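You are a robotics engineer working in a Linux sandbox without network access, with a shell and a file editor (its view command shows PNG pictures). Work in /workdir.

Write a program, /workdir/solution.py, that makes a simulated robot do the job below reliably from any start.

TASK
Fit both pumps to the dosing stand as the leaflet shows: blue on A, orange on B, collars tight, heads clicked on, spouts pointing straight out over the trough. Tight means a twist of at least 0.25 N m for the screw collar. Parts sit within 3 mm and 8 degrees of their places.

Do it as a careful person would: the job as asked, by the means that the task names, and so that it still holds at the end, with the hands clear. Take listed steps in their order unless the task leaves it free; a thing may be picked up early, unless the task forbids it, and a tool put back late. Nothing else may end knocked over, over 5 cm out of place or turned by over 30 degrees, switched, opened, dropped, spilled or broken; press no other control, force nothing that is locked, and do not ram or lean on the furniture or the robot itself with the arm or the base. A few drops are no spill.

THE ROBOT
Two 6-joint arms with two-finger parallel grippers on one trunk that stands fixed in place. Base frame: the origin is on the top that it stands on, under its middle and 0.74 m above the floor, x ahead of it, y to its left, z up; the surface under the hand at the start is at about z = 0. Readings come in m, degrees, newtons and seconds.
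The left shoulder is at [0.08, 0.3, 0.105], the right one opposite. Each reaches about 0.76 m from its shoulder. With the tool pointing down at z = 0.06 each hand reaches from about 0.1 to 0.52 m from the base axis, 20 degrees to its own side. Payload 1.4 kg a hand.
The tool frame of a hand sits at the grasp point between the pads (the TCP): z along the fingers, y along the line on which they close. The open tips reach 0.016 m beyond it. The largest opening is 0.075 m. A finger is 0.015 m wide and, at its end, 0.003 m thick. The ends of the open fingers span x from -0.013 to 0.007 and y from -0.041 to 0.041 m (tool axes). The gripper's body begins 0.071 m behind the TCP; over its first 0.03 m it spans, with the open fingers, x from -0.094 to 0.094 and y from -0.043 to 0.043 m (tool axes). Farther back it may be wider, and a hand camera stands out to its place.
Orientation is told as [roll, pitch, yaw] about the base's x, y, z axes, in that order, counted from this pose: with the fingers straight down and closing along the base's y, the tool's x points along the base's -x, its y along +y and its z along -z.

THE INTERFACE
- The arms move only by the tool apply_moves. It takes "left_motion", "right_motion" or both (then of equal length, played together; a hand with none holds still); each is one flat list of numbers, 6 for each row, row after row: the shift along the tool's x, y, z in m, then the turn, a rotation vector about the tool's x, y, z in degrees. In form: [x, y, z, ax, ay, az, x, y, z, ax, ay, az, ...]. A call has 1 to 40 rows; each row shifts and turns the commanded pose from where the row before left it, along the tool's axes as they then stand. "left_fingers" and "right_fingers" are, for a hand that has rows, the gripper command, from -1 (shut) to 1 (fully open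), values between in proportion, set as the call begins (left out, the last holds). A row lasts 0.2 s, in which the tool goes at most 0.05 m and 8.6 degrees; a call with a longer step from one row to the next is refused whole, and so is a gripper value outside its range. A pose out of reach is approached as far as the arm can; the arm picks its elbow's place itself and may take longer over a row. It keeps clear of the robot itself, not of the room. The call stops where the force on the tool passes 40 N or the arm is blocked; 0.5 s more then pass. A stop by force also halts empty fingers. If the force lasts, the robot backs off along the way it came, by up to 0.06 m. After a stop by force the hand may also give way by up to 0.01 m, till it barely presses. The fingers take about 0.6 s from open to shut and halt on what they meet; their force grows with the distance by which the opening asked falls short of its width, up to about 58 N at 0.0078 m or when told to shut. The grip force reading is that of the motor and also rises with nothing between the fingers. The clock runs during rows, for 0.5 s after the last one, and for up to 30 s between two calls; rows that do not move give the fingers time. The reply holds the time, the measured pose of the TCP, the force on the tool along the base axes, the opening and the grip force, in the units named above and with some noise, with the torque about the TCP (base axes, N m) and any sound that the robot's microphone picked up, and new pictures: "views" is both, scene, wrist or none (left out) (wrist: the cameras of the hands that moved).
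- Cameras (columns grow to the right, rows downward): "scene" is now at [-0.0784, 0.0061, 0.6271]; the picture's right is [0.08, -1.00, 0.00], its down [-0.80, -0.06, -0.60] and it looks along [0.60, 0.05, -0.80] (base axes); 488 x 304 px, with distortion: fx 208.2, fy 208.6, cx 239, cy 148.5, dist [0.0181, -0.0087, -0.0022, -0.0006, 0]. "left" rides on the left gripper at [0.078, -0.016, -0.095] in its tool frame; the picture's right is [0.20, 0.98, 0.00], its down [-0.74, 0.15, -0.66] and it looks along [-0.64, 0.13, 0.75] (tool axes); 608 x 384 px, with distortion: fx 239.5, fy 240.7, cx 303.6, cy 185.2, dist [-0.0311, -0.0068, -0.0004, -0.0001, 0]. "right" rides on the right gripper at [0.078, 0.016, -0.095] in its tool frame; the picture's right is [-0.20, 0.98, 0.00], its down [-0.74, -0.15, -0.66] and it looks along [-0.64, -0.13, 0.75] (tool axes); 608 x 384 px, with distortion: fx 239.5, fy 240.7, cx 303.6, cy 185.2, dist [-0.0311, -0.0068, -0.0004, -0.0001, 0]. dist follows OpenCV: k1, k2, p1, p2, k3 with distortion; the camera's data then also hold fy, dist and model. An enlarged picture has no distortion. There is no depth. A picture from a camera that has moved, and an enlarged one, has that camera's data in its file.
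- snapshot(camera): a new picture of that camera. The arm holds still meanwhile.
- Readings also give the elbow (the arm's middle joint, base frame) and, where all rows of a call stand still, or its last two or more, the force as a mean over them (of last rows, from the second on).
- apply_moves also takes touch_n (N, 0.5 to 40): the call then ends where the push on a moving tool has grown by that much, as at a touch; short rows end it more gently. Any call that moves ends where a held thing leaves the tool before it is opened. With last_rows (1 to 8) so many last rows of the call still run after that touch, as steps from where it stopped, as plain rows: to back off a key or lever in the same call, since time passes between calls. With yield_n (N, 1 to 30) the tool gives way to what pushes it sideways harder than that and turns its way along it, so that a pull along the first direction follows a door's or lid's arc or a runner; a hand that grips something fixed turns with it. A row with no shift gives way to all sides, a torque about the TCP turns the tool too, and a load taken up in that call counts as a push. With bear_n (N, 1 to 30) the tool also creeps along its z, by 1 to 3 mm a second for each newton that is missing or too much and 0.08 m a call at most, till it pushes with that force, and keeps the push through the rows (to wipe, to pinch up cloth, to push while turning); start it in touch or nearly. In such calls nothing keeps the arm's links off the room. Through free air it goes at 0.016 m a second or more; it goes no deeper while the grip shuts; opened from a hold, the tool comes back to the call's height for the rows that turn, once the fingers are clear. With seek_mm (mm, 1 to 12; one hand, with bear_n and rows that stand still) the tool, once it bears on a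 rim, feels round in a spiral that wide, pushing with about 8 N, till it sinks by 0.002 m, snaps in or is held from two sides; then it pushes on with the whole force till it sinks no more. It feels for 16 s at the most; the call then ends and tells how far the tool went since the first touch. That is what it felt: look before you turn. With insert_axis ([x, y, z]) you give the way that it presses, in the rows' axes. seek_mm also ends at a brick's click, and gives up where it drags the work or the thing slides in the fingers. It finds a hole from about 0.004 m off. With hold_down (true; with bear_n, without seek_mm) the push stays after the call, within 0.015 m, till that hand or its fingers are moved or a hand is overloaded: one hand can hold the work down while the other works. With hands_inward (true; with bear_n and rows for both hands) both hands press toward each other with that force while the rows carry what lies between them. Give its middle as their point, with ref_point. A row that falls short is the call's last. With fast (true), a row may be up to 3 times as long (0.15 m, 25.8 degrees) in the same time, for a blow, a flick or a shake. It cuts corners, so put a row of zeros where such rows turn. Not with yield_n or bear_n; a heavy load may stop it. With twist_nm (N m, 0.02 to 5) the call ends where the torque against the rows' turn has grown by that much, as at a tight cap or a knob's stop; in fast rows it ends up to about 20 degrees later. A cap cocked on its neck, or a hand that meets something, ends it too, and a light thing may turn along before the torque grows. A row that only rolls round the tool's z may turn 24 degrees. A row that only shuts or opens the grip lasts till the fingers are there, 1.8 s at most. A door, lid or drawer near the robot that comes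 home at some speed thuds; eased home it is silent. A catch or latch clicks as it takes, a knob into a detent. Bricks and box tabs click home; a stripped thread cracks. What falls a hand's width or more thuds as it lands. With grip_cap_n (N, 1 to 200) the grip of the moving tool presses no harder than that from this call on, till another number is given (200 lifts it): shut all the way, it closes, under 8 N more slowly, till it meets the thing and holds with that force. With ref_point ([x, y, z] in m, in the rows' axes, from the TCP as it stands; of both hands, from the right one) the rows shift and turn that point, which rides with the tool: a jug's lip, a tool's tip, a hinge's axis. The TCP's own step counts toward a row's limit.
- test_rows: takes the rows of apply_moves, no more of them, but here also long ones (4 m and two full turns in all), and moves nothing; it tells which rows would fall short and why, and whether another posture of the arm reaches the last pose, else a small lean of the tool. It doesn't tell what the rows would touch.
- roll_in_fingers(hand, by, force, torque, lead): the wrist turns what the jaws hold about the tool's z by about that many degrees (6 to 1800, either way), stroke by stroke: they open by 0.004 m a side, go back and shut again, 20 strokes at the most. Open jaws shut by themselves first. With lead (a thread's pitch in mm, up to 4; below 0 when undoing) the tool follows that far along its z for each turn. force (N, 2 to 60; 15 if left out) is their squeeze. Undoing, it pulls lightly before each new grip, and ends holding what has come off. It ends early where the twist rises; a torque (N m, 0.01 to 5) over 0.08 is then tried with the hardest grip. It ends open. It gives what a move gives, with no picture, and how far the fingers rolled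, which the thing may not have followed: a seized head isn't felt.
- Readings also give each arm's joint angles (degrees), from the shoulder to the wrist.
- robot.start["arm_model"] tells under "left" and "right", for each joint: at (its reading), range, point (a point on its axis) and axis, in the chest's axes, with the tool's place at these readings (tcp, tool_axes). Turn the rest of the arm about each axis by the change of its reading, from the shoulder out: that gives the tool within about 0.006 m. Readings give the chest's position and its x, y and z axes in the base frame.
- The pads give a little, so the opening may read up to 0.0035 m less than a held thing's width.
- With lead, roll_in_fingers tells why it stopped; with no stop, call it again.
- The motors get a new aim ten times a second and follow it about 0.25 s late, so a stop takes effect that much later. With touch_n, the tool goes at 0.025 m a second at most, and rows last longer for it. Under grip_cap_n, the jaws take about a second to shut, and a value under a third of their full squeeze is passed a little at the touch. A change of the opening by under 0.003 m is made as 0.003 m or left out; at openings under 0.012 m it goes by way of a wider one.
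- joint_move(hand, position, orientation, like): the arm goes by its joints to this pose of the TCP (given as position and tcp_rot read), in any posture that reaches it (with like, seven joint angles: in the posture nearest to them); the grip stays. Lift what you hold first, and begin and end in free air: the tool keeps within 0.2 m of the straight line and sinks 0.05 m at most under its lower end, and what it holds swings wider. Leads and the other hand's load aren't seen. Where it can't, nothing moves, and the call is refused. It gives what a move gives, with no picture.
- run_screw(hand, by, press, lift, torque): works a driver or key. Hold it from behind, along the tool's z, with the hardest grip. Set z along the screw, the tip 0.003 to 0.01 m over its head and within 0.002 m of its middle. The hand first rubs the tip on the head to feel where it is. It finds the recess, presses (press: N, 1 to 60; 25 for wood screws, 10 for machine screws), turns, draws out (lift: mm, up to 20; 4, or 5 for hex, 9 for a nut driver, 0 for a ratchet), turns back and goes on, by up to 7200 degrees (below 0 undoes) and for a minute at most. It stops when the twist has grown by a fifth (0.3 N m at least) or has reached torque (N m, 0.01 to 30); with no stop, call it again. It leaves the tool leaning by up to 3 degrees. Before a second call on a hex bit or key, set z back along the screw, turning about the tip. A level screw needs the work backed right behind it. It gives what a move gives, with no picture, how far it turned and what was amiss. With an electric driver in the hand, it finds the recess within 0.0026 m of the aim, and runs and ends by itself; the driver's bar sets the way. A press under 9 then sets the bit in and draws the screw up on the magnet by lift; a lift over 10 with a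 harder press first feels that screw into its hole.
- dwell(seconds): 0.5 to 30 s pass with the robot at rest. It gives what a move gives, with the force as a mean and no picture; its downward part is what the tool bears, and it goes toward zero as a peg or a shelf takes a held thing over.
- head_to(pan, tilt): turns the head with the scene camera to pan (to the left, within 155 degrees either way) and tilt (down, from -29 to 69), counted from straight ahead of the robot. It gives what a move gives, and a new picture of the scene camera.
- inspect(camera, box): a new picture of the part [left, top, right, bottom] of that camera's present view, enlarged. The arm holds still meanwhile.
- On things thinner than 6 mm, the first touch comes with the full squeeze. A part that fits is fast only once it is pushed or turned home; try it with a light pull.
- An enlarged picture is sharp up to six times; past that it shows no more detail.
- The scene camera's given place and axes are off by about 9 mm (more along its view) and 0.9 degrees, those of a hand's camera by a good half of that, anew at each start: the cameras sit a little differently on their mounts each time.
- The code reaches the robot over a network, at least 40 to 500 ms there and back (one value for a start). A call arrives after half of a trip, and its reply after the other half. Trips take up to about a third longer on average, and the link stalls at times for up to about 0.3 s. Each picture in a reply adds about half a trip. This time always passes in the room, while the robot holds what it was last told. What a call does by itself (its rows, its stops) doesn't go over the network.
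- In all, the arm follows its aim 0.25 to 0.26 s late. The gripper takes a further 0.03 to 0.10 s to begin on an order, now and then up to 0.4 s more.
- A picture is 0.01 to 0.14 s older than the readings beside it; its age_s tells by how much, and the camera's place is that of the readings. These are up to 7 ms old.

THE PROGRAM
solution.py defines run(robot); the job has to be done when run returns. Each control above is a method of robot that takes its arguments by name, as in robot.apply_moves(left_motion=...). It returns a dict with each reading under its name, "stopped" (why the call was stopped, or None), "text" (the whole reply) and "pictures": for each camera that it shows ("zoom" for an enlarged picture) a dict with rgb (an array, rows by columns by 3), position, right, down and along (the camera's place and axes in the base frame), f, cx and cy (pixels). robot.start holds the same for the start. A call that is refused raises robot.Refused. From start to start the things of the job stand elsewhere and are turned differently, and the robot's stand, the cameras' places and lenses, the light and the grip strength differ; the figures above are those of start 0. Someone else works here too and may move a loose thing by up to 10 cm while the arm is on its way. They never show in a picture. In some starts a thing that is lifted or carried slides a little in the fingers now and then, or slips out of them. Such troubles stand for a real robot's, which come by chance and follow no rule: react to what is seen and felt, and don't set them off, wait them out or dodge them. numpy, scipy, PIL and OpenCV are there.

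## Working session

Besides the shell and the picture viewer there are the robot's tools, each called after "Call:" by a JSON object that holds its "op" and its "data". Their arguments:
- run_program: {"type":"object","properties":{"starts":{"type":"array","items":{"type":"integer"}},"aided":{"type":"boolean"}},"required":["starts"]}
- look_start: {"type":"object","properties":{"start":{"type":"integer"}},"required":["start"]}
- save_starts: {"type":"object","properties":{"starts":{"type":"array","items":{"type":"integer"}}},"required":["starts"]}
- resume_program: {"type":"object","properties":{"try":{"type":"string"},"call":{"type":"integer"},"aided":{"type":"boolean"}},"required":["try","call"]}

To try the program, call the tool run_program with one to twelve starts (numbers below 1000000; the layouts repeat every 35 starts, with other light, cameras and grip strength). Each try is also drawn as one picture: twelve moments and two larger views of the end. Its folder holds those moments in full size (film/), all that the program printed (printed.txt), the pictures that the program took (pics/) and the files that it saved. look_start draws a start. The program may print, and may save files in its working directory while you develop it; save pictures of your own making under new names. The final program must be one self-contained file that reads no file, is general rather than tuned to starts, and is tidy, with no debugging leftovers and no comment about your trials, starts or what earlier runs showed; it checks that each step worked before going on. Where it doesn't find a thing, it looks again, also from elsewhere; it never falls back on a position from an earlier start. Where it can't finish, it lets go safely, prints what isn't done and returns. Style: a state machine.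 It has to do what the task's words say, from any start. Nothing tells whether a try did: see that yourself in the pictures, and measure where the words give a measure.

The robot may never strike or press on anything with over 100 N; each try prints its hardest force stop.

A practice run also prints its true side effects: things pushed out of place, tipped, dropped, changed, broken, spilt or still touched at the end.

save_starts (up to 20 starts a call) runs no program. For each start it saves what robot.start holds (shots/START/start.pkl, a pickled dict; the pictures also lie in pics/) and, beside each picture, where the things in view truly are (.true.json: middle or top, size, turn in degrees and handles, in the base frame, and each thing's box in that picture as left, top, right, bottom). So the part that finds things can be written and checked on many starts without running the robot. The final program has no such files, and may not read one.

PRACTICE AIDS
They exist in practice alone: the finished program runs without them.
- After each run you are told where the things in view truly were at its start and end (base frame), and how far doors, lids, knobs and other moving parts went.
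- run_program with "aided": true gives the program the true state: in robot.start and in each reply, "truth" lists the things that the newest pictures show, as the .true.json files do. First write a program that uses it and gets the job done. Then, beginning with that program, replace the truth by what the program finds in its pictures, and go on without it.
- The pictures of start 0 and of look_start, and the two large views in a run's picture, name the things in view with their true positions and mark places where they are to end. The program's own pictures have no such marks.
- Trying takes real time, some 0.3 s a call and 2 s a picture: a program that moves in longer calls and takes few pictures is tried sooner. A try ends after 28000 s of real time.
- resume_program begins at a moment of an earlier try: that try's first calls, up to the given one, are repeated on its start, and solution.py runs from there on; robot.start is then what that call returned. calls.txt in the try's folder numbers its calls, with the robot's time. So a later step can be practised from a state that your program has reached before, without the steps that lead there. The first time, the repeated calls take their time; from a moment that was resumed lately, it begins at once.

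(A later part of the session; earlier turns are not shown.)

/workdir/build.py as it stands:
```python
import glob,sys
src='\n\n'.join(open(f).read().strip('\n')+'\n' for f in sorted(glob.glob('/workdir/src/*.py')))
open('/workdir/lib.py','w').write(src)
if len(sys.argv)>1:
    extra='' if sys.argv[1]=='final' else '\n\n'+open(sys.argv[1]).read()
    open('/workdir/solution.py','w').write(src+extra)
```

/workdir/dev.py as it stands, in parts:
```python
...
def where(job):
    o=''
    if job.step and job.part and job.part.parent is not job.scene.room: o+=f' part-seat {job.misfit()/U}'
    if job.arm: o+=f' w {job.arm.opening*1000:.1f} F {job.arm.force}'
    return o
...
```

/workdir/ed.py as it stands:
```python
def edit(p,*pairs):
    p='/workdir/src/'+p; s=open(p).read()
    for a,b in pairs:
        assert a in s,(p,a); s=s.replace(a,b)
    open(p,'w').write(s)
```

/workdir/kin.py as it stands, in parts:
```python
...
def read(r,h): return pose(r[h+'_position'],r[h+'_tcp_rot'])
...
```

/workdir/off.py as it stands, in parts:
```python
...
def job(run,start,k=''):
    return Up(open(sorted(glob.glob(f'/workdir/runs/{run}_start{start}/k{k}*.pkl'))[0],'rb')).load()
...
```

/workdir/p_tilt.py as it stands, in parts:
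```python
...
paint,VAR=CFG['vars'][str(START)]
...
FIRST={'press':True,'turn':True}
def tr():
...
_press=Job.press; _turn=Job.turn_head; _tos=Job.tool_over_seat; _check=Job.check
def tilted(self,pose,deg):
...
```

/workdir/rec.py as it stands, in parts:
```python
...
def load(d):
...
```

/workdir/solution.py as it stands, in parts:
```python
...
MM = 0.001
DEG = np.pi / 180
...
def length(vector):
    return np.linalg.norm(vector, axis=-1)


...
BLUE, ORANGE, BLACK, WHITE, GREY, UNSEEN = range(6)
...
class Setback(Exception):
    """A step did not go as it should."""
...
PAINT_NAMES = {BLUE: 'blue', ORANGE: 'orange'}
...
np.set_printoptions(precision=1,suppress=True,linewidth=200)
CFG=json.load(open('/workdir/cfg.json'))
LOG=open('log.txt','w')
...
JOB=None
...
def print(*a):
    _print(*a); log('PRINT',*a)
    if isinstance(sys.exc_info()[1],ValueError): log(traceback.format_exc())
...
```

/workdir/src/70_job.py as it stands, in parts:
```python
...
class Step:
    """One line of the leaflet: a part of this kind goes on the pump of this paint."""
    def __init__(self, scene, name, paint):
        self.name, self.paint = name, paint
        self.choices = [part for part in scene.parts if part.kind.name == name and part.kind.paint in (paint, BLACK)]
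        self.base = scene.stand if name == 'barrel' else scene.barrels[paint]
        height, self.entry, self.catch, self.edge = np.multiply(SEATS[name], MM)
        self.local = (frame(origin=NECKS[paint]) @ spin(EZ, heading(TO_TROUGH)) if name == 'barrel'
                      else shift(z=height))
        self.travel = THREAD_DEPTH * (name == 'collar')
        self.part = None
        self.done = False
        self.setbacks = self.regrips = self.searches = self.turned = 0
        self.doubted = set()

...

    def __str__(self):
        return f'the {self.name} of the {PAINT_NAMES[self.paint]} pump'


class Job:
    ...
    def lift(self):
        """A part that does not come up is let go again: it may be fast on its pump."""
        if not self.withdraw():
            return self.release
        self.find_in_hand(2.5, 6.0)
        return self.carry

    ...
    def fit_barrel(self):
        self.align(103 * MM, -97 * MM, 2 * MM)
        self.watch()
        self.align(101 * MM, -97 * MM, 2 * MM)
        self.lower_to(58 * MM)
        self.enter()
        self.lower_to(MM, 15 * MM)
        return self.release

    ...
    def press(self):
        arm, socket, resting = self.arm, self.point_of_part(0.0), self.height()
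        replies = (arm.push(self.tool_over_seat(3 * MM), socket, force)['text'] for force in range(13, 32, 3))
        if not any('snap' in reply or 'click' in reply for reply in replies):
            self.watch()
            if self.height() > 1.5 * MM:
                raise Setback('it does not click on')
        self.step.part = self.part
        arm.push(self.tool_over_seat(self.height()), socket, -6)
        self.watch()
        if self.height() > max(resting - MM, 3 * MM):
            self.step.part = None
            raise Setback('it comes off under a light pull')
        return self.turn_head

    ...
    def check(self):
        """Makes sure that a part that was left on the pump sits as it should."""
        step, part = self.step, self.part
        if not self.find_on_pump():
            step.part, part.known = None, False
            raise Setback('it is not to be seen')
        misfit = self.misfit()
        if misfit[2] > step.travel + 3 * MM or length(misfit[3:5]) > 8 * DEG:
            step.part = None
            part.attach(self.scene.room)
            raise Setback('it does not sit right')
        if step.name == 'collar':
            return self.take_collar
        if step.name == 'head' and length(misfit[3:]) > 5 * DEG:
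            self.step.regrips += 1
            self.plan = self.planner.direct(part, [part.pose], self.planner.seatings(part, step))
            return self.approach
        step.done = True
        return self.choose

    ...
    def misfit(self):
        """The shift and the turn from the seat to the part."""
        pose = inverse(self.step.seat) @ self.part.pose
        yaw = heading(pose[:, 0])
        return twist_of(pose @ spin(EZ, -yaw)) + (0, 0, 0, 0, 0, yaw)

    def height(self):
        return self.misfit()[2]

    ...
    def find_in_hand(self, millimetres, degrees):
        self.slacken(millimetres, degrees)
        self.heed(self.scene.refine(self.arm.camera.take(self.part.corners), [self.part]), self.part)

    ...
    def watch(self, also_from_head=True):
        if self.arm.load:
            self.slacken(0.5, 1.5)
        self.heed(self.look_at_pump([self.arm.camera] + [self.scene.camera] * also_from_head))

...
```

Call:
{"op": "run_program", "data": {"starts": [729,723,236,764,216,728,353], "aided": true}}

```text
start 729: the program crashed; ended at 1 s after 1 calls; force stops 0; side effects: none; picture: runs/036_start729/film.png
truly, at the start (base frame, m): dosing stand middle [0.267, 0.073, 0.057], turned -94.0 degrees; blue pump barrel middle [0.382, 0.236, 0.021], turned 170.0 degrees; blue stroke ring middle [0.342, -0.265, 0.012], turned -166.0 degrees; orange pump barrel middle [0.326, -0.169, 0.022], turned 77.0 degrees; orange stroke ring middle [0.258, 0.404, 0.022], turned 49.0 degrees; screw collar middle [0.24, 0.28, 0.018], turned -90.0 degrees; blue pump head middle [0.326, 0.363, 0.022], turned 158.0 degrees; screw collar middle [0.264, -0.121, 0.018], turned -157.0 degrees; orange pump head middle [0.256, -0.249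, 0.022], turned -2.0 degrees; first pump parts board middle [0.29, 0.325, 0.055], turned -90.0 degrees; second pump parts board middle [0.29, -0.165, 0.055], turned -90.0 degrees; pump leaflet middle [0.548, 0.147, 0.133], turned -91.0 degrees
truly, at the end (base frame, m): dosing stand middle [0.267, 0.073, 0.057], turned -94.0 degrees; blue pump barrel middle [0.382, 0.236, 0.021], turned 170.0 degrees; blue stroke ring middle [0.342, -0.265, 0.012], turned -166.0 degrees; orange pump barrel middle [0.326, -0.169, 0.022], turned 77.0 degrees; orange stroke ring middle [0.258, 0.404, 0.022], turned 49.0 degrees; screw collar middle [0.24, 0.28, 0.018], turned -90.0 degrees; blue pump head middle [0.326, 0.363, 0.022], turned 158.0 degrees; screw collar middle [0.264, -0.121, 0.018], turned -157.0 degrees; orange pump head middle [0.256, -0.249, 0.022], turned -2.0 degrees; first pump parts board middle [0.29, 0.325, 0.055], turned -90.0 degrees; second pump parts board middle [0.29, -0.165, 0.055], turned -90.0 degrees; pump leaflet middle [0.548, 0.147, 0.133], turned -91.0 degrees
Traceback (most recent call last):
  File "solution.py", line 2465, in run
    if CFG.get('patch'): exec(open('/workdir/'+CFG['patch']).read(),globals())
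                         ~~~~^^^^^^^^^^^^^^^^^^^^^^^^^^^^^^^^^^^^^^^^^^^^^^^^^
  File "<string>", line 3, in <module>
NameError: name 'robot' is not defined

start 723: the program crashed; ended at 2 s after 1 calls; force stops 0; side effects: none; picture: runs/036_start723/film.png
truly, at the start (base frame, m): dosing stand middle [0.302, -0.133, 0.057], turned -4.0 degrees; blue pump barrel middle [0.421, 0.125, 0.022], turned 11.0 degrees; blue stroke ring middle [0.234, -0.435, 0.012], turned 29.0 degrees; orange pump barrel middle [0.347, -0.321, 0.022], turned -30.0 degrees; orange stroke ring middle [0.444, 0.242, 0.013], turned 160.0 degrees; screw collar middle [0.267, 0.222, 0.018], turned -106.0 degrees; blue pump head middle [0.342, 0.028, 0.022], turned 11.0 degrees; screw collar middle [0.241, -0.345, 0.018], turned 173.0 degrees; orange pump head middle [0.448, -0.419, 0.022], turned 133.0 degrees; second pump parts board middle [0.337, -0.394, 0.055], turned -86.0 degrees; first pump parts board middle [0.331, 0.134, 0.055], turned -96.0 degrees; pump leaflet middle [0.598, -0.118, 0.133], turned -88.0 degrees
truly, at the end (base frame, m): dosing stand middle [0.302, -0.133, 0.057], turned -4.0 degrees; blue pump barrel middle [0.421, 0.125, 0.022], turned 11.0 degrees; blue stroke ring middle [0.234, -0.435, 0.012], turned 29.0 degrees; orange pump barrel middle [0.347, -0.321, 0.022], turned -30.0 degrees; orange stroke ring middle [0.444, 0.242, 0.013], turned 160.0 degrees; screw collar middle [0.267, 0.222, 0.018], turned -106.0 degrees; blue pump head middle [0.342, 0.028, 0.022], turned 11.0 degrees; screw collar middle [0.241, -0.345, 0.018], turned 173.0 degrees; orange pump head middle [0.448, -0.419, 0.022], turned 133.0 degrees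; second pump parts board middle [0.337, -0.394, 0.055], turned -86.0 degrees; first pump parts board middle [0.331, 0.134, 0.055], turned -96.0 degrees; pump leaflet middle [0.598, -0.118, 0.133], turned -88.0 degrees
Traceback (most recent call last):
  File "solution.py", line 2465, in run
    if CFG.get('patch'): exec(open('/workdir/'+CFG['patch']).read(),globals())
                         ~~~~^^^^^^^^^^^^^^^^^^^^^^^^^^^^^^^^^^^^^^^^^^^^^^^^^
  File "<string>", line 3, in <module>
NameError: name 'robot' is not defined

start 236: the program crashed; ended at 1 s after 1 calls; force stops 0; side effects: none; picture: runs/036_start236/film.png
truly, at the start (base frame, m): dosing stand middle [0.33, 0.08, 0.057], turned -90.0 degrees; blue pump barrel middle [0.401, 0.263, 0.022], turned 139.0 degrees; blue stroke ring middle [0.351, -0.127, 0.014], turned -171.0 degrees; orange pump barrel middle [0.498, -0.127, 0.014], turned -11.0 degrees; orange stroke ring middle [0.416, 0.321, 0.022], turned 46.0 degrees; screw collar middle [0.293, 0.256, 0.018], turned 125.0 degrees; blue pump head middle [0.358, 0.446, 0.017], turned 171.0 degrees; screw collar middle [0.273, -0.101, 0.018], turned 103.0 degrees; orange pump head middle [0.387, -0.2, 0.022], turned 111.0 degrees; first pump parts board middle [0.332, 0.329, 0.055], turned -92.0 degrees; second pump parts board middle [0.34, -0.165, 0.055], turned -90.0 degrees; pump leaflet middle [0.598, 0.131, 0.133], turned -87.0 degrees
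truly, at the end (base frame, m): dosing stand middle [0.33, 0.08, 0.057], turned -90.0 degrees; blue pump barrel middle [0.401, 0.263, 0.022], turned 139.0 degrees; blue stroke ring middle [0.351, -0.127, 0.014], turned -171.0 degrees; orange pump barrel middle [0.498, -0.127, 0.014], turned -11.0 degrees; orange stroke ring middle [0.416, 0.321, 0.022], turned 46.0 degrees; screw collar middle [0.293, 0.256, 0.018], turned 125.0 degrees; blue pump head middle [0.358, 0.446, 0.017], turned 171.0 degrees; screw collar middle [0.273, -0.101, 0.018], turned 103.0 degrees; orange pump head middle [0.387, -0.2, 0.022], turned 111.0 degrees; first pump parts board middle [0.332, 0.329, 0.055], turned -92.0 degrees; second pump parts board middle [0.34, -0.165, 0.055], turned -90.0 degrees; pump leaflet middle [0.598, 0.131, 0.133], turned -87.0 degrees
Traceback (most recent call last):
  File "solution.py", line 2465, in run
    if CFG.get('patch'): exec(open('/workdir/'+CFG['patch']).read(),globals())
                         ~~~~^^^^^^^^^^^^^^^^^^^^^^^^^^^^^^^^^^^^^^^^^^^^^^^^^
  File "<string>", line 3, in <module>
NameError: name 'robot' is not defined

start 764: the program crashed; ended at 1 s after 1 calls; force stops 0; side effects: none; picture: runs/036_start764/film.png
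truly, at the start (base frame, m): dosing stand middle [0.267, 0.073, 0.057], turned -94.0 degrees; blue pump barrel middle [0.382, 0.236, 0.021], turned 170.0 degrees; blue stroke ring middle [0.342, -0.265, 0.012], turned -166.0 degrees; orange pump barrel middle [0.326, -0.169, 0.022], turned 77.0 degrees; orange stroke ring middle [0.258, 0.404, 0.022], turned 49.0 degrees; screw collar middle [0.24, 0.28, 0.018], turned -90.0 degrees; blue pump head middle [0.326, 0.363, 0.022], turned 158.0 degrees; screw collar middle [0.264, -0.121, 0.018], turned -157.0 degrees; orange pump head middle [0.256, -0.249, 0.022], turned -2.0 degrees; first pump parts board middle [0.29, 0.325, 0.055], turned -90.0 degrees; second pump parts board middle [0.29, -0.165, 0.055], turned -90.0 degrees; pump leaflet middle [0.548, 0.147, 0.133], turned -91.0 degrees
truly, at the end (base frame, m): dosing stand middle [0.267, 0.073, 0.057], turned -94.0 degrees; blue pump barrel middle [0.382, 0.236, 0.021], turned 170.0 degrees; blue stroke ring middle [0.342, -0.265, 0.012], turned -166.0 degrees; orange pump barrel middle [0.326, -0.169, 0.022], turned 77.0 degrees; orange stroke ring middle [0.258, 0.404, 0.022], turned 49.0 degrees; screw collar middle [0.24, 0.28, 0.018], turned -90.0 degrees; blue pump head middle [0.326, 0.363, 0.022], turned 158.0 degrees; screw collar middle [0.264, -0.121, 0.018], turned -157.0 degrees; orange pump head middle [0.256, -0.249, 0.022], turned -2.0 degrees; first pump parts board middle [0.29, 0.325, 0.055], turned -90.0 degrees; second pump parts board middle [0.29, -0.165, 0.055], turned -90.0 degrees; pump leaflet middle [0.548, 0.147, 0.133], turned -91.0 degrees
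Traceback (most recent call last):
  File "solution.py", line 2465, in run
    if CFG.get('patch'): exec(open('/workdir/'+CFG['patch']).read(),globals())
                         ~~~~^^^^^^^^^^^^^^^^^^^^^^^^^^^^^^^^^^^^^^^^^^^^^^^^^
  File "<string>", line 3, in <module>
NameError: name 'robot' is not defined

start 216: the program crashed; ended at 1 s after 1 calls; force stops 0; side effects: none; picture: runs/036_start216/film.png
truly, at the start (base frame, m): dosing stand middle [0.202, -0.019, 0.057], turned -12.0 degrees; blue pump barrel middle [0.282, 0.23, 0.022], turned -47.0 degrees; blue stroke ring middle [0.383, -0.229, 0.014], turned -118.0 degrees; orange pump barrel middle [0.292, -0.234, 0.022], turned -1.0 degrees; orange stroke ring middle [0.276, 0.311, 0.022], turned -19.0 degrees; screw collar middle [0.224, 0.143, 0.018], turned -24.0 degrees; blue pump head middle [0.365, 0.253, 0.022], turned -94.0 degrees; screw collar middle [0.189, -0.198, 0.018], turned -171.0 degrees; orange pump head middle [0.267, -0.346, 0.022], turned 62.0 degrees; second pump parts board middle [0.286, -0.263, 0.055], turned -87.0 degrees; first pump parts board middle [0.29, 0.225, 0.055], turned -90.0 degrees; pump leaflet middle [0.517, -0.045, 0.133], turned -91.0 degrees
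truly, at the end (base frame, m): dosing stand middle [0.202, -0.019, 0.057], turned -12.0 degrees; blue pump barrel middle [0.282, 0.23, 0.022], turned -47.0 degrees; blue stroke ring middle [0.383, -0.229, 0.014], turned -118.0 degrees; orange pump barrel middle [0.292, -0.234, 0.022], turned -1.0 degrees; orange stroke ring middle [0.276, 0.311, 0.022], turned -19.0 degrees; screw collar middle [0.224, 0.143, 0.018], turned -24.0 degrees; blue pump head middle [0.365, 0.253, 0.022], turned -94.0 degrees; screw collar middle [0.189, -0.198, 0.018], turned -171.0 degrees; orange pump head middle [0.267, -0.346, 0.022], turned 62.0 degrees; second pump parts board middle [0.286, -0.263, 0.055], turned -87.0 degrees; first pump parts board middle [0.29, 0.225, 0.055], turned -90.0 degrees; pump leaflet middle [0.517, -0.045, 0.133], turned -91.0 degrees
Traceback (most recent call last):
  File "solution.py", line 2465, in run
    if CFG.get('patch'): exec(open('/workdir/'+CFG['patch']).read(),globals())
                         ~~~~^^^^^^^^^^^^^^^^^^^^^^^^^^^^^^^^^^^^^^^^^^^^^^^^^
  File "<string>", line 3, in <module>
NameError: name 'robot' is not defined

start 728: the program crashed; ended at 1 s after 1 calls; force stops 0; side effects: none; picture: runs/036_start728/film.png
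truly, at the start (base frame, m): dosing stand middle [0.282, 0.028, 0.057], turned -99.0 degrees; blue pump barrel middle [0.42, 0.228, 0.022], turned -171.0 degrees; blue stroke ring middle [0.331, -0.201, 0.014], turned -38.0 degrees; orange pump barrel middle [0.402, -0.279, 0.022], turned -39.0 degrees; orange stroke ring middle [0.352, 0.397, 0.013], turned 0.0 degrees; screw collar middle [0.326, 0.238, 0.018], turned -111.0 degrees; blue pump head middle [0.428, 0.373, 0.022], turned 166.0 degrees; screw collar middle [0.237, -0.176, 0.018], turned 3.0 degrees; orange pump head middle [0.298, -0.274, 0.022], turned -127.0 degrees; first pump parts board middle [0.34, 0.275, 0.055], turned -90.0 degrees; second pump parts board middle [0.331, -0.214, 0.055], turned -89.0 degrees; pump leaflet middle [0.614, -0.039, 0.133], turned -100.0 degrees
truly, at the end (base frame, m): dosing stand middle [0.282, 0.028, 0.057], turned -99.0 degrees; blue pump barrel middle [0.42, 0.228, 0.022], turned -171.0 degrees; blue stroke ring middle [0.331, -0.201, 0.014], turned -38.0 degrees; orange pump barrel middle [0.402, -0.279, 0.022], turned -39.0 degrees; orange stroke ring middle [0.352, 0.397, 0.013], turned 0.0 degrees; screw collar middle [0.326, 0.238, 0.018], turned -111.0 degrees; blue pump head middle [0.428, 0.373, 0.022], turned 166.0 degrees; screw collar middle [0.237, -0.176, 0.018], turned 3.0 degrees; orange pump head middle [0.298, -0.274, 0.022], turned -127.0 degrees; first pump parts board middle [0.34, 0.275, 0.055], turned -90.0 degrees; second pump parts board middle [0.331, -0.214, 0.055], turned -89.0 degrees; pump leaflet middle [0.614, -0.039, 0.133], turned -100.0 degrees
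Traceback (most recent call last):
  File "solution.py", line 2465, in run
    if CFG.get('patch'): exec(open('/workdir/'+CFG['patch']).read(),globals())
                         ~~~~^^^^^^^^^^^^^^^^^^^^^^^^^^^^^^^^^^^^^^^^^^^^^^^^^
  File "<string>", line 3, in <module>
NameError: name 'robot' is not defined

start 353: the program crashed; ended at 1 s after 1 calls; force stops 0; side effects: none; picture: runs/036_start353/film.png
truly, at the start (base frame, m): dosing stand middle [0.309, 0.039, 0.057], turned -9.0 degrees; blue pump barrel middle [0.267, 0.242, 0.022], turned 163.0 degrees; blue stroke ring middle [0.359, -0.209, 0.014], turned 176.0 degrees; orange pump barrel middle [0.235, -0.305, 0.019], turned -77.0 degrees; orange stroke ring middle [0.27, 0.359, 0.022], turned 98.0 degrees; screw collar middle [0.331, 0.225, 0.018], turned 179.0 degrees; blue pump head middle [0.436, 0.257, 0.022], turned -172.0 degrees; screw collar middle [0.253, -0.169, 0.018], turned 116.0 degrees; orange pump head middle [0.396, -0.29, 0.022], turned -126.0 degrees; first pump parts board middle [0.342, 0.282, 0.055], turned -89.0 degrees; second pump parts board middle [0.34, -0.215, 0.055], turned -90.0 degrees; pump leaflet middle [0.587, 0.087, 0.133], turned -89.0 degrees
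truly, at the end (base frame, m): dosing stand middle [0.309, 0.039, 0.057], turned -9.0 degrees; blue pump barrel middle [0.267, 0.242, 0.022], turned 163.0 degrees; blue stroke ring middle [0.359, -0.209, 0.014], turned 176.0 degrees; orange pump barrel middle [0.235, -0.305, 0.019], turned -77.0 degrees; orange stroke ring middle [0.27, 0.359, 0.022], turned 98.0 degrees; screw collar middle [0.331, 0.225, 0.018], turned 179.0 degrees; blue pump head middle [0.436, 0.257, 0.022], turned -172.0 degrees; screw collar middle [0.253, -0.169, 0.018], turned 116.0 degrees; orange pump head middle [0.396, -0.29, 0.022], turned -126.0 degrees; first pump parts board middle [0.342, 0.282, 0.055], turned -89.0 degrees; second pump parts board middle [0.34, -0.215, 0.055], turned -90.0 degrees; pump leaflet middle [0.587, 0.087, 0.133], turned -89.0 degrees
Traceback (most recent call last):
  File "solution.py", line 2465, in run
    if CFG.get('patch'): exec(open('/workdir/'+CFG['patch']).read(),globals())
                         ~~~~^^^^^^^^^^^^^^^^^^^^^^^^^^^^^^^^^^^^^^^^^^^^^^^^^
  File "<string>", line 3, in <module>
NameError: name 'robot' is not defined
```

```bash
cd /workdir && python3 - <<'EOF'
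s=open('p_tilt.py').read()
s=s.replace("if robot.start['time_s']==0:\n    job.steps=[s for s in job.steps","if len(JOB.steps)==8:\n    JOB.steps=[s for s in JOB.steps").replace("job.step=job.steps[0]","JOB.step=JOB.steps[0]")
a=s.index('def tr():'); b=s.index('_press=')
s=s[:a]+'''def tr():
    t=str(getattr(JOB.scene.camera.robot,'truth','')); i=t.find(PAINT_NAMES[JOB.step.paint]+' pump head')
    return t[i+12:i+130] if i>=0 else ''
'''+s[b:]
open('p_tilt.py','w').write(s)
EOF
head -4 p_tilt.py; mkdir -p /tmp/t_start729 && cd /tmp/t_start729 && PYTHONPATH=/workdir python3 - <<'EOF'
import os,json,lib
from off import job
g=vars(lib); g.update(os=os,CFG=json.load(open('/workdir/cfg.json')),JOB=job('032',131))
exec(open('/workdir/p_tilt.py').read(),g); J=g['JOB']; print([str(s) for s in J.steps],repr(g['tr']()),g['tilted'](J,lib.np.eye(4),8).shape)
EOF
cd /workdir; grep -c "development harness" solution.py; grep -n "end_on" solution.py | wc -l
```

```text
START=int(os.getcwd().split('start')[-1].split('_')[0])
paint,VAR=CFG['vars'][str(START)]
if len(JOB.steps)==8:
    JOB.steps=[s for s in JOB.steps if s.paint==(BLUE if paint=='b' else ORANGE) and s.name!='ring']; JOB.step=JOB.steps[0]
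1
4Traceback (most recent call last):
  File "<stdin>", line 1, in <module>
  File "/workdir/lib.py", line 12, in <module>
    import cv2
ModuleNotFoundError: No module named 'cv2'
```

```bash
cd /workdir && python3 - <<'EOF'
import os,json,lib
from off import job
g=vars(lib); g.update(os=os,CFG=json.load(open('/workdir/cfg.json')),JOB=job('032',131))
os.chdir('/tmp/t_start729')
exec(open('/workdir/p_tilt.py').read(),g); J=g['JOB']; print([str(s) for s in J.steps],repr(g['tr']()),g['tilted'](J,lib.np.eye(4),8).shape)
EOF
```

```text
['the barrel of the blue pump', 'the collar of the blue pump', 'the head of the blue pump'] '' (4, 4)
```

Call:
{"op": "run_program", "data": {"starts": [729,723,236,764,216,728], "aided": true}}

```text
start 729: the program ran to its end; ended at 413 s after 239 calls; force stops 0; side effects: none; picture: runs/037_start729/film.png
truly, at the start (base frame, m): dosing stand middle [0.267, 0.073, 0.057], turned -94.0 degrees; blue pump barrel middle [0.382, 0.236, 0.021], turned 170.0 degrees; blue stroke ring middle [0.342, -0.265, 0.012], turned -166.0 degrees; orange pump barrel middle [0.326, -0.169, 0.022], turned 77.0 degrees; orange stroke ring middle [0.258, 0.404, 0.022], turned 49.0 degrees; screw collar middle [0.24, 0.28, 0.018], turned -90.0 degrees; blue pump head middle [0.326, 0.363, 0.022], turned 158.0 degrees; screw collar middle [0.264, -0.121, 0.018], turned -157.0 degrees; orange pump head middle [0.256, -0.249, 0.022], turned -2.0 degrees; first pump parts board middle [0.29, 0.325, 0.055], turned -90.0 degrees; second pump parts board middle [0.29, -0.165, 0.055], turned -90.0 degrees; pump leaflet middle [0.548, 0.147, 0.133], turned -91.0 degrees
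truly, at the end (base frame, m): dosing stand middle [0.267, 0.072, 0.057], turned -95.0 degrees; blue pump barrel middle [0.301, 0.126, 0.094], turned 42.0 degrees; blue stroke ring middle [0.342, -0.265, 0.012], turned -166.0 degrees; orange pump barrel middle [0.326, -0.169, 0.022], turned 77.0 degrees; orange stroke ring middle [0.258, 0.404, 0.022], turned 49.0 degrees; screw collar middle [0.301, 0.126, 0.111], turned -169.0 degrees; blue pump head middle [0.274, 0.129, 0.178], turned -95.0 degrees; screw collar middle [0.264, -0.121, 0.018], turned -157.0 degrees; orange pump head middle [0.256, -0.249, 0.022], turned -2.0 degrees; first pump parts board middle [0.29, 0.325, 0.055], turned -90.0 degrees
Both pumps are fitted.

start 723: the program ran to its end; ended at 523 s after 287 calls; force stops 0; side effects: none; picture: runs/037_start723/film.png
truly, at the start (base frame, m): dosing stand middle [0.302, -0.133, 0.057], turned -4.0 degrees; blue pump barrel middle [0.421, 0.125, 0.022], turned 11.0 degrees; blue stroke ring middle [0.234, -0.435, 0.012], turned 29.0 degrees; orange pump barrel middle [0.347, -0.321, 0.022], turned -30.0 degrees; orange stroke ring middle [0.444, 0.242, 0.013], turned 160.0 degrees; screw collar middle [0.267, 0.222, 0.018], turned -106.0 degrees; blue pump head middle [0.342, 0.028, 0.022], turned 11.0 degrees; screw collar middle [0.241, -0.345, 0.018], turned 173.0 degrees; orange pump head middle [0.448, -0.419, 0.022], turned 133.0 degrees; second pump parts board middle [0.337, -0.394, 0.055], turned -86.0 degrees; first pump parts board middle [0.331, 0.134, 0.055], turned -96.0 degrees; pump leaflet middle [0.598, -0.118, 0.133], turned -88.0 degrees
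truly, at the end (base frame, m): dosing stand middle [0.302, -0.133, 0.057], turned -4.0 degrees; blue pump barrel middle [0.249, -0.1, 0.094], turned 17.0 degrees; blue stroke ring middle [0.234, -0.435, 0.012], turned 29.0 degrees; orange pump barrel middle [0.347, -0.321, 0.022], turned -30.0 degrees; orange stroke ring middle [0.444, 0.242, 0.013], turned 160.0 degrees; screw collar middle [0.269, 0.22, 0.018], turned -106.0 degrees; blue pump head middle [0.247, -0.127, 0.177], turned -3.0 degrees; screw collar middle [0.248, -0.1, 0.111], turned -120.0 degrees; orange pump head middle [0.448, -0.419, 0.022], turned 133.0 degrees; second pump parts board middle [0.337, -0.394, 0.055], turned -86.0 degrees
Setback with the head of the blue pump: not found where expected: blue barrel
Setback with the head of the blue pump: it does not sit right
Both pumps are fitted.

start 236: the program ran to its end; ended at 475 s after 278 calls; force stops 0; side effects: none; picture: runs/037_start236/film.png
truly, at the start (base frame, m): dosing stand middle [0.33, 0.08, 0.057], turned -90.0 degrees; blue pump barrel middle [0.401, 0.263, 0.022], turned 139.0 degrees; blue stroke ring middle [0.351, -0.127, 0.014], turned -171.0 degrees; orange pump barrel middle [0.498, -0.127, 0.014], turned -11.0 degrees; orange stroke ring middle [0.416, 0.321, 0.022], turned 46.0 degrees; screw collar middle [0.293, 0.256, 0.018], turned 125.0 degrees; blue pump head middle [0.358, 0.446, 0.017], turned 171.0 degrees; screw collar middle [0.273, -0.101, 0.018], turned 103.0 degrees; orange pump head middle [0.387, -0.2, 0.022], turned 111.0 degrees; first pump parts board middle [0.332, 0.329, 0.055], turned -92.0 degrees; second pump parts board middle [0.34, -0.165, 0.055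], turned -90.0 degrees; pump leaflet middle [0.598, 0.131, 0.133], turned -87.0 degrees
truly, at the end (base frame, m): dosing stand middle [0.33, 0.08, 0.057], turned -90.0 degrees; blue pump barrel middle [0.361, 0.136, 0.094], turned 49.0 degrees; blue stroke ring middle [0.351, -0.127, 0.014], turned -171.0 degrees; orange pump barrel middle [0.498, -0.127, 0.014], turned -11.0 degrees; orange stroke ring middle [0.332, 0.361, 0.022], turned -1.0 degrees; screw collar middle [0.36, 0.136, 0.111], turned 90.0 degrees; blue pump head middle [0.333, 0.136, 0.178], turned -90.0 degrees; screw collar middle [0.273, -0.101, 0.018], turned 103.0 degrees; orange pump head middle [0.387, -0.2, 0.022], turned 111.0 degrees; first pump parts board middle [0.332, 0.329, 0.055], turned -92.0 degrees
Both pumps are fitted.

start 764: the program ran to its end; ended at 448 s after 280 calls; force stops 0; side effects: none; picture: runs/037_start764/film.png
truly, at the start (base frame, m): dosing stand middle [0.267, 0.073, 0.057], turned -94.0 degrees; blue pump barrel middle [0.382, 0.236, 0.021], turned 170.0 degrees; blue stroke ring middle [0.342, -0.265, 0.012], turned -166.0 degrees; orange pump barrel middle [0.326, -0.169, 0.022], turned 77.0 degrees; orange stroke ring middle [0.258, 0.404, 0.022], turned 49.0 degrees; screw collar middle [0.24, 0.28, 0.018], turned -90.0 degrees; blue pump head middle [0.326, 0.363, 0.022], turned 158.0 degrees; screw collar middle [0.264, -0.121, 0.018], turned -157.0 degrees; orange pump head middle [0.256, -0.249, 0.022], turned -2.0 degrees; first pump parts board middle [0.29, 0.325, 0.055], turned -90.0 degrees; second pump parts board middle [0.29, -0.165, 0.055], turned -90.0 degrees; pump leaflet middle [0.548, 0.147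, 0.133], turned -91.0 degrees
truly, at the end (base frame, m): dosing stand middle [0.267, 0.072, 0.057], turned -95.0 degrees; blue pump barrel middle [0.301, 0.126, 0.094], turned 43.0 degrees; blue stroke ring middle [0.342, -0.265, 0.012], turned -166.0 degrees; orange pump barrel middle [0.326, -0.169, 0.022], turned 77.0 degrees; orange stroke ring middle [0.258, 0.404, 0.022], turned 49.0 degrees; screw collar middle [0.301, 0.126, 0.111], turned -166.0 degrees; blue pump head middle [0.274, 0.128, 0.178], turned -95.0 degrees; screw collar middle [0.264, -0.121, 0.018], turned -157.0 degrees; orange pump head middle [0.256, -0.249, 0.022], turned -2.0 degrees; first pump parts board middle [0.29, 0.325, 0.055], turned -90.0 degrees
Setback with the head of the blue pump: it does not sit right
Both pumps are fitted.

start 216: the program ran to its end; ended at 436 s after 245 calls; force stops 0; side effects: none; picture: runs/037_start216/film.png
truly, at the start (base frame, m): dosing stand middle [0.202, -0.019, 0.057], turned -12.0 degrees; blue pump barrel middle [0.282, 0.23, 0.022], turned -47.0 degrees; blue stroke ring middle [0.383, -0.229, 0.014], turned -118.0 degrees; orange pump barrel middle [0.292, -0.234, 0.022], turned -1.0 degrees; orange stroke ring middle [0.276, 0.311, 0.022], turned -19.0 degrees; screw collar middle [0.224, 0.143, 0.018], turned -24.0 degrees; blue pump head middle [0.365, 0.253, 0.022], turned -94.0 degrees; screw collar middle [0.189, -0.198, 0.018], turned -171.0 degrees; orange pump head middle [0.267, -0.346, 0.022], turned 62.0 degrees; second pump parts board middle [0.286, -0.263, 0.055], turned -87.0 degrees; first pump parts board middle [0.29, 0.225, 0.055], turned -90.0 degrees; pump leaflet middle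 [0.517, -0.045, 0.133], turned -91.0 degrees
truly, at the end (base frame, m): dosing stand middle [0.202, -0.019, 0.057], turned -12.0 degrees; blue pump barrel middle [0.282, 0.23, 0.022], turned -47.0 degrees; blue stroke ring middle [0.383, -0.229, 0.014], turned -118.0 degrees; orange pump barrel middle [0.271, -0.003, 0.094], turned 132.0 degrees; orange stroke ring middle [0.276, 0.311, 0.022], turned -19.0 degrees; screw collar middle [0.271, -0.003, 0.111], turned -16.0 degrees; blue pump head middle [0.365, 0.253, 0.022], turned -94.0 degrees; screw collar middle [0.189, -0.198, 0.018], turned -171.0 degrees; orange pump head middle [0.265, -0.03, 0.178], turned -12.0 degrees; second pump parts board middle [0.286, -0.263, 0.055], turned -87.0 degrees; first pump parts board middle [0.29, 0.225, 0.055], turned -90.0 degrees
Both pumps are fitted.

start 728: the program ran to its end; ended at 475 s after 269 calls; force stops 0; side effects: none; picture: runs/037_start728/film.png
truly, at the start (base frame, m): dosing stand middle [0.282, 0.028, 0.057], turned -99.0 degrees; blue pump barrel middle [0.42, 0.228, 0.022], turned -171.0 degrees; blue stroke ring middle [0.331, -0.201, 0.014], turned -38.0 degrees; orange pump barrel middle [0.402, -0.279, 0.022], turned -39.0 degrees; orange stroke ring middle [0.352, 0.397, 0.013], turned 0.0 degrees; screw collar middle [0.326, 0.238, 0.018], turned -111.0 degrees; blue pump head middle [0.428, 0.373, 0.022], turned 166.0 degrees; screw collar middle [0.237, -0.176, 0.018], turned 3.0 degrees; orange pump head middle [0.298, -0.274, 0.022], turned -127.0 degrees; first pump parts board middle [0.34, 0.275, 0.055], turned -90.0 degrees; second pump parts board middle [0.331, -0.214, 0.055], turned -89.0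 degrees; pump leaflet middle [0.614, -0.039, 0.133], turned -100.0 degrees
truly, at the end (base frame, m): dosing stand middle [0.282, 0.028, 0.057], turned -99.0 degrees; blue pump barrel middle [0.32, 0.079, 0.094], turned 39.0 degrees; blue stroke ring middle [0.331, -0.201, 0.014], turned -38.0 degrees; orange pump barrel middle [0.402, -0.279, 0.022], turned -39.0 degrees; orange stroke ring middle [0.352, 0.397, 0.013], turned 0.0 degrees; screw collar middle [0.396, 0.283, 0.018], turned -110.0 degrees; blue pump head middle [0.293, 0.083, 0.178], turned -99.0 degrees; screw collar middle [0.32, 0.079, 0.111], turned -22.0 degrees; orange pump head middle [0.298, -0.274, 0.022], turned -127.0 degrees; first pump parts board middle [0.34, 0.275, 0.055], turned -90.0 degrees; second pump parts board middle [0.331, -0.214, 0.055], turned -89.0 degrees
Setback with the collar of the blue pump: not found where expected: collar
Both pumps are fitted.
```

```bash
cd /workdir && for s in 729 723 236 764 216 728; do echo "== $s"; awk '/APPROACH the head/{f=1} f' runs/037_start$s/log.txt | grep -E "plan |PRESS|heard|RELEASE|CHECKED|shoved|PRINT|TURN_HEAD|LIFT" | sed -E 's/ the head of the (blue|orange) pump//; s/ cpu=[0-9]+//; s/part-seat//; s/ w [0-9.]+ F.*//; s/ +/ /g' | cut -c1-105; done
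```

```text
== 729
 plan left cost 1.8 at [ 0. 0. 20.] lean 32
[202] t=368 LIFT [ 0.6 -212.2 -156.5 0. 0.2 -107.4]
[222] t=392 PRESS [-0.1 -0.2 6.3 0.2 -0. 0.1]
 [225] apply_moves {} heard: snap
[228] t=398 TURN_HEAD [-0.1 -0.3 1.1 3.7 -6.6 -0.2]
[231] t=400 RELEASE [-0.2 -0.3 1.4 0.5 -0.2 -0. ]
 CHECKED [-0.4 -0.2 1.5 0.3 0.5 -0.5] ad', 'centre': [0.274, 0.129, 0.178], 'size': [0.036, 0.091, 0.027]
 CHECKED [-0. -0. 1.4 0.9 -0.3 -0. ] ad', 'centre': [0.274, 0.129, 0.178], 'size': [0.036, 0.091, 0.027],
PRINT Both pumps are fitted.
== 723
 plan left cost 4.4 at [ 0. 0. 20.] lean 48
[204] t=414 LIFT [-159.8 77.2 -154.7 -0.3 0.4 15.1]
[219] t=431 PRESS [ 0.5 0.7 6.2 2.1 1.2 -0.8]
PRINT Setback with: not found where expected: blue barrel
 CHECKED [ 0.1 0.6 4.3 -5.7 5.5 -0.7] ad', 'centre': [0.249, -0.127, 0.177], 'size': [0.036, 0.091, 0.027
PRINT Setback with: it does not sit right
 plan right cost 0.1 at [ 0. 0. 20.] lean 32
[259] t=490 LIFT [-0.1 0.1 4.5 -7. 6. -0.5]
[274] t=502 PRESS [ 0.2 0. 7.1 -0.5 -0.4 0.3]
 [276] apply_moves {} heard: snap
[279] t=508 TURN_HEAD [ 0.1 -0.2 1.9 -0.5 -0.3 -0.2]
[279] t=508 RELEASE [ 0.1 -0.2 1.9 -0.5 -0.3 -0.2]
 CHECKED [ 0.1 -0.1 1.6 -0.7 0.3 0.8] ad', 'centre': [0.247, -0.127, 0.177], 'size': [0.036, 0.091, 0.027
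 CHECKED [ 0.3 0. 1.1 -2.2 -0. 0.5] ad', 'centre': [0.247, -0.127, 0.177], 'size': [0.036, 0.091, 0.027],
PRINT Both pumps are fitted.
== 236
 plan left cost 0.0 at [ 0. 0. 20.] lean 24
[214] t=395 LIFT [ 5.8 -280.6 -155.5 11.7 -0.4 -99.7]
 plan left cost 0.9 at [ 0. 0. 20.] lean 40
[233] t=420 LIFT [ 29.6 -329.9 -164.4 -0. 0.1 -89.3]
[249] t=441 PRESS [ 0.1 0.1 6.4 0.6 -0.9 -0.1]
 [251] apply_moves {} heard: snap
[254] t=447 TURN_HEAD [-0.1 0. 1.8 -2.4 6.5 0.4]
[254] t=447 RELEASE [-0.1 0. 1.8 -2.4 6.5 0.4]
 CHECKED [-0.1 -0.2 2. -3.2 6.4 0.2] ad', 'centre': [0.332, 0.136, 0.175], 'size': [0.036, 0.091, 0.027],
 plan left cost 0.0 at [ 0. 0. 20.] lean 24
[267] t=462 TURN_HEAD [-0.2 -0.2 1.8 -3. 6.8 0.2]
[270] t=463 RELEASE [ 0.1 -0. 1.5 1. -0.4 0.3]
 CHECKED [0.1 0.1 1.7 0.7 0.1 0.4] ad', 'centre': [0.333, 0.136, 0.178], 'size': [0.036, 0.091, 0.027], '
 CHECKED [-0. 0.1 1.4 0.7 -0.5 0.4] ad', 'centre': [0.333, 0.136, 0.178], 'size': [0.036, 0.091, 0.027], 
PRINT Both pumps are fitted.
== 764
 plan left cost 1.8 at [ 0. 0. 20.] lean 32
[199] t=359 LIFT [ 3.4 -212.6 -157.1 0.2 0.9 -107.1]
[217] t=380 PRESS [ 0.1 -0. 5.9 0.4 0.1 0.1]
 [220] apply_moves {} heard: snap
[223] t=386 TURN_HEAD [ 0. -0.2 0.4 -0.1 -0.3 0.1]
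 shoved [ 0.7 0.2 1.5 6. -10.1 0.4]
[226] t=388 RELEASE [ 0.7 0.2 1.5 6. -10.1 0.4]
 CHECKED [ 0.1 -0.1 1.3 4.6 -8.2 -0.3] ad', 'centre': [0.276, 0.129, 0.182], 'size': [0.036, 0.091, 0.027
PRINT Setback with: it does not sit right
 plan left cost 0.1 at [ 0. 0. 20.] lean 32
[251] t=419 LIFT [ 0.4 0.2 1.6 5.1 -8.6 -0.2]
 [252] apply_moves {} heard: pop
[267] t=430 PRESS [-0.1 0.2 5.9 0.3 -0.1 -0.2]
 [269] apply_moves {} heard: snap
[272] t=436 TURN_HEAD [-0. 0.1 0.7 0.1 -0.2 -0.1]
[272] t=436 RELEASE [-0. 0.1 0.7 0.1 -0.2 -0.1]
 CHECKED [ 0.1 0.1 0.6 -0. -0.1 -0.2] ad', 'centre': [0.274, 0.128, 0.178], 'size': [0.036, 0.091, 0.027]
 CHECKED [ 0. 0.1 0.5 0.1 -0.3 -0.1] ad', 'centre': [0.274, 0.128, 0.178], 'size': [0.036, 0.091, 0.027],
PRINT Both pumps are fitted.
== 216
 plan right cost 0.0 at [ 0. 0. 20.] lean 24
[187] t=363 LIFT [ 329.4 41.3 -155.3 -0.2 -0.7 74.1]
 plan right cost 0.4 at [ 0. 0. 20.] lean 32
[208] t=392 LIFT [ 323.1 59.3 -155. 0.5 0. 160.1]
[228] t=414 PRESS [-0.2 -0.2 6.1 -0.3 0.3 0. ]
 [231] apply_moves {} heard: snap
[234] t=421 TURN_HEAD [-0.8 -0.5 1.8 -3.8 7.2 0.2]
[237] t=423 RELEASE [-0.3 -0.1 1.2 -0.3 0.5 -0. ]
 CHECKED [-0. -0.1 1.7 -0.5 0.9 -0.5] head', 'centre': [0.265, -0.03, 0.178], 'size': [0.036, 0.091, 0.02
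 CHECKED [-0.1 0.1 1.5 -0.5 0.2 -0.8] head', 'centre': [0.265, -0.03, 0.178], 'size': [0.036, 0.091, 0.02
PRINT Both pumps are fitted.
== 728
 plan left cost 1.2 at [ 0. 0. 20.] lean 48
[217] t=410 LIFT [ -57.9 -281. -156.3 0.3 -0.6 -95. ]
[237] t=436 PRESS [ 0.5 0.4 6.5 0.2 -0.8 -0.1]
 [240] apply_moves {} heard: snap
[243] t=443 TURN_HEAD [ 0.1 0.1 1.5 4.1 -6.6 0.2]
[243] t=443 RELEASE [ 0.1 0.1 1.5 4.1 -6.6 0.2]
 CHECKED [ 0.2 0.1 1.8 2.8 -5.4 -0.7] ad', 'centre': [0.294, 0.083, 0.181], 'size': [0.036, 0.091, 0.027]
 plan left cost 0.1 at [ 0. 0. 20.] lean 32
[258] t=461 TURN_HEAD [ 0.3 0.1 1.7 3.1 -5.6 -0.3]
[261] t=462 RELEASE [ 0.1 0.1 1.3 -0.1 -0.5 -0.1]
 CHECKED [-0.2 -0. 1.5 -0.4 0.3 0.1] ad', 'centre': [0.293, 0.083, 0.178], 'size': [0.036, 0.091, 0.027],
 CHECKED [-0.1 0.1 1.4 -0.4 -0.4 -0.1] ad', 'centre': [0.293, 0.083, 0.178], 'size': [0.036, 0.091, 0.027
PRINT Both pumps are fitted.
```

```bash
cd /workdir
awk '/PRESS the head/{f=1} f' runs/037_start723/log.txt | head -26 | sed -E 's/ the head of the (blue|orange) pump//; s/ cpu=[0-9]+//; s/part-seat//; s/ +/ /g' | cut -c1-130; echo; for f in runs/02[01468]_*/log.txt runs/027_*/log.txt; do echo -n "$(grep -c 'PRESS the' $f)/$(grep -c 'heard: snap' $f) "; done; echo; cat runs/0[23]*/log.txt | grep -o "heard: .*" | sort | uniq -c
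```

```text
[219] t=431 PRESS [ 0.5 0.7 6.2 2.1 1.2 -0.8] w 34.3 F [-1.5 4.4 6.8]
 [220] push [ 0.1 -0. 3.2 -5. 5.2 -0.8] w 34.3 F [-4. 6.5 11.4]
 [221] push [ 0.3 -0.2 2.2 -5.1 5.4 -0.8] w 34.3 F [-2.8 4.9 15.3]
 [222] push [ 0.8 -0.2 1.5 -5. 5.4 -0.8] w 34.3 F [-2.5 4.5 18.6]
 [223] push [ 1.5 0.2 -2.9 -5.2 5.9 -0.8] w 34.3 F [-3.9 4.6 20.4]
 [224] push [ 1.7 0.9 -5.5 -5.2 5.9 -0.7] w 34.3 F [-2.9 6. 20.7]
 [225] push [ 1.4 0.4 -7.4 -5.2 6.2 -0.8] w 34.3 F [-4.5 6.8 25.3]
 [226] push [ 1.1 0.3 -8.2 -5.3 6.3 -0.8] w 34.3 F [-4. 8.9 27.1]
 retraced stand [-8.5 4.6 -0.3 0. 0. -0.3]
 retraced right board [-8.5 -4.9 -0.2 -0. -0. 0. ]
 retraced orange barrel [ 2.9 -3.4 -1. -0.1 0. -0.2]
 retraced collar [ 2. 4. -3.3 0.4 -0.5 0. ]
 retraced blue ring [-3.4 -0.8 -3.3 1.3 -0.5 0.1]
 retraced blue head [-3. -4. 1. -7.4 5.8 0.8]
 retraced orange head [-0.1 1.5 -3.4 0.3 -1.1 5.2]
 [227] see left f391 ok 9 blue barrel[-4.5 -7. -6.8 -0.6 1.7] collar[ -3. -3.4 -10.2 -0.2 1.1] blue head[-2.9 -4. 1. -7.4 5.8]
 [228] see scene f1254 ok 3 collar[ 2.2 4.1 -1.2 -0.3 -0.2]
 [229] push [ 3. 4.5 11. -5.3 4. 0.8] w 34.2 F [ 3.6 -4.4 0.3]
 retraced right board [18. 11.3 0.4 0.1 -0.1 -0.5]
 retraced orange barrel [-7.6 4.9 0.8 -0.5 0.3 1.2]
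 retraced orange head [ 2.7 -1.7 9.5 -1.6 -1.1 2.3]
 [230] see left f387 ok 5 MISS ['blue barrel'] blue head[-0.6 -0.8 0.1 -1.3 1.2]
 [231] see scene f1253 ok 3 blue head[-0.6 -1.9 -0.5 0.1 0.3]
PRINT Setback with: not found where expected: blue barrel
[231] t=451 RECOVER [ 1. 1.4 7.1 -6.5 6.7 0.3] w 34.2 F [ 3.6 -4.4 0.3]
 [234] felt miss [ 0.1 0.1 -0.5] [0. 0. 0. 0. 0. 0.] w 44.2 F [-0.7 3.3 -2.5]

2/2 3/3 2/2 2/2 2/2 2/2 2/2 2/2 2/2 2/2 2/2 2/2 0/0 2/2 2/2 2/2 2/2 2/2 2/2 2/2 0/0 0/0 0/0 0/0 0/0 0/0 0/0 2/2 2/2 2/2 2/2 2/2 2/2 2/2 1/1 2/2 2/2 0/0 0/0 2/2 1/1 
      3 heard: pop
      2 heard: pop | stops so far: 1, the hardest at 40 N
     76 heard: snap
      1 heard: snap | stops so far: 1, the hardest at 40 N
      1 heard: snap | stops so far: 1, the hardest at 40 N | stopped in row 2 (right hand): the force on the tool passed its limit at 40 N (the readings are from after the stop)
     65 heard: thud
      2 heard: thud, thud
```

```bash
cd /workdir && python3 - <<'EOF'
from ed import edit
edit('70_job.py',
("        self.done = False\n","        self.done = self.clicked = False\n"),
("""    def __str__(self):
        return f'the {self.name}""","""    def accepts(self, misfit):
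        \"\"\"Whether a part that is this far off its seat is on the pump. A head also has to have clicked.\"\"\"
        if self.name == 'head':
            return self.clicked and misfit[2] < 4 * MM
        return misfit[2] < self.travel + 3 * MM and length(misfit[3:5]) < 8 * DEG

    def __str__(self):
        return f'the {self.name}"""),
("""            return self.release
        self.find_in_hand(2.5, 6.0)""","""            return self.release
        self.step.clicked = False
        self.find_in_hand(2.5, 6.0)"""),
("""            self.watch()
            if self.height() > 1.5 * MM:
                raise Setback('it does not click on')
        self.step.part = self.part
""","""            raise Setback('it does not click on')
        self.step.part, self.step.clicked = self.part, True
"""),
("""            self.step.part = None
            raise Setback('it comes off""","""            self.step.part, self.step.clicked = None, False
            raise Setback('it comes off"""),
("        if misfit[2] > step.travel + 3 * MM or length(misfit[3:5]) > 8 * DEG:","        if not step.accepts(misfit):"),
)
EOF
python3 build.py final && cp solution.py final_v4.py && diff final_v3.py final_v4.py | grep '^[<>]' | cut -c1-125; grep -n -i -E "truth|open\(|pickle|/workdir" solution.py; awk 'length>120' solution.py | wc -l; python3 -m pyflakes solution.py 2>&1 | head -3; python3 - <<'EOF'
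import solution as s
from off import *
j=job('032',131); st=Step(j.scene,'head',BLUE); m=np.zeros(6); print(st.accepts(m)); st.clicked=True; print(st.accepts(m), Step(j.scene,'collar',BLUE).accepts(m))
EOF
```

```text
<     def __init__(self, middle, width, best_lean, cost=0.0, for_fitting=True):
>     def __init__(self, middle, width, best_lean, cost=0.0, for_fitting=True, end_on=0.7):
>         """Leaning backward costs end_on more, as the hand's camera then looks along the cylinder."""
<         self.costs = cost + np.minimum(((np.abs(leans) / DEG - best_lean) / 36) ** 2, 3) + 0.7 * (leans < 0)
>         self.costs = cost + np.minimum(((np.abs(leans) / DEG - best_lean) / 36) ** 2, 3) + end_on * (leans < 0)
<     return [Grips(shift(z=20 * MM), 36, 24), Grips(shift(z=27 * MM), 36, 50, 0.5, False),
>     return [Grips(shift(z=20 * MM), 36, 24, end_on=4.0), Grips(shift(z=27 * MM), 36, 50, 0.5, False),
<         self.done = False
>         self.done = self.clicked = False
>     def accepts(self, misfit):
>         """Whether a part that is this far off its seat is on the pump. A head also has to have clicked."""
>         if self.name == 'head':
>             return self.clicked and misfit[2] < 4 * MM
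>         return misfit[2] < self.travel + 3 * MM and length(misfit[3:5]) < 8 * DEG
> 
>         self.step.clicked = False
<         arm, socket = self.arm, self.point_of_part(0.0)
>         arm, socket, resting = self.arm, self.point_of_part(0.0), self.height()
<             self.watch()
<             if self.height() > 1.5 * MM:
<                 raise Setback('it does not click on')
<         self.step.part = self.part
>             raise Setback('it does not click on')
>         self.step.part, self.step.clicked = self.part, True
<         if self.height() > 3 * MM:
<             self.step.part = None
>         if self.height() > max(resting - MM, 3 * MM):
>             self.step.part, self.step.clicked = None, False
<         """Brings the spout of a head that is clicked on straight out over the trough."""
>         """Sets a head that is clicked on upright, with its spout straight out over the trough."""
<             if abs(self.misfit()[5]) < 2 * DEG:
>             if length(self.misfit()[3:]) < 2.2 * DEG:
<         if misfit[2] > step.travel + 3 * MM or length(misfit[3:5]) > 8 * DEG:
>         if not step.accepts(misfit):
<         if step.name == 'head' and abs(misfit[5]) > 4.5 * DEG:
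>         if step.name == 'head' and length(misfit[3:]) > 5 * DEG:
0
python3.13: No module named pyflakes
False
True True
```

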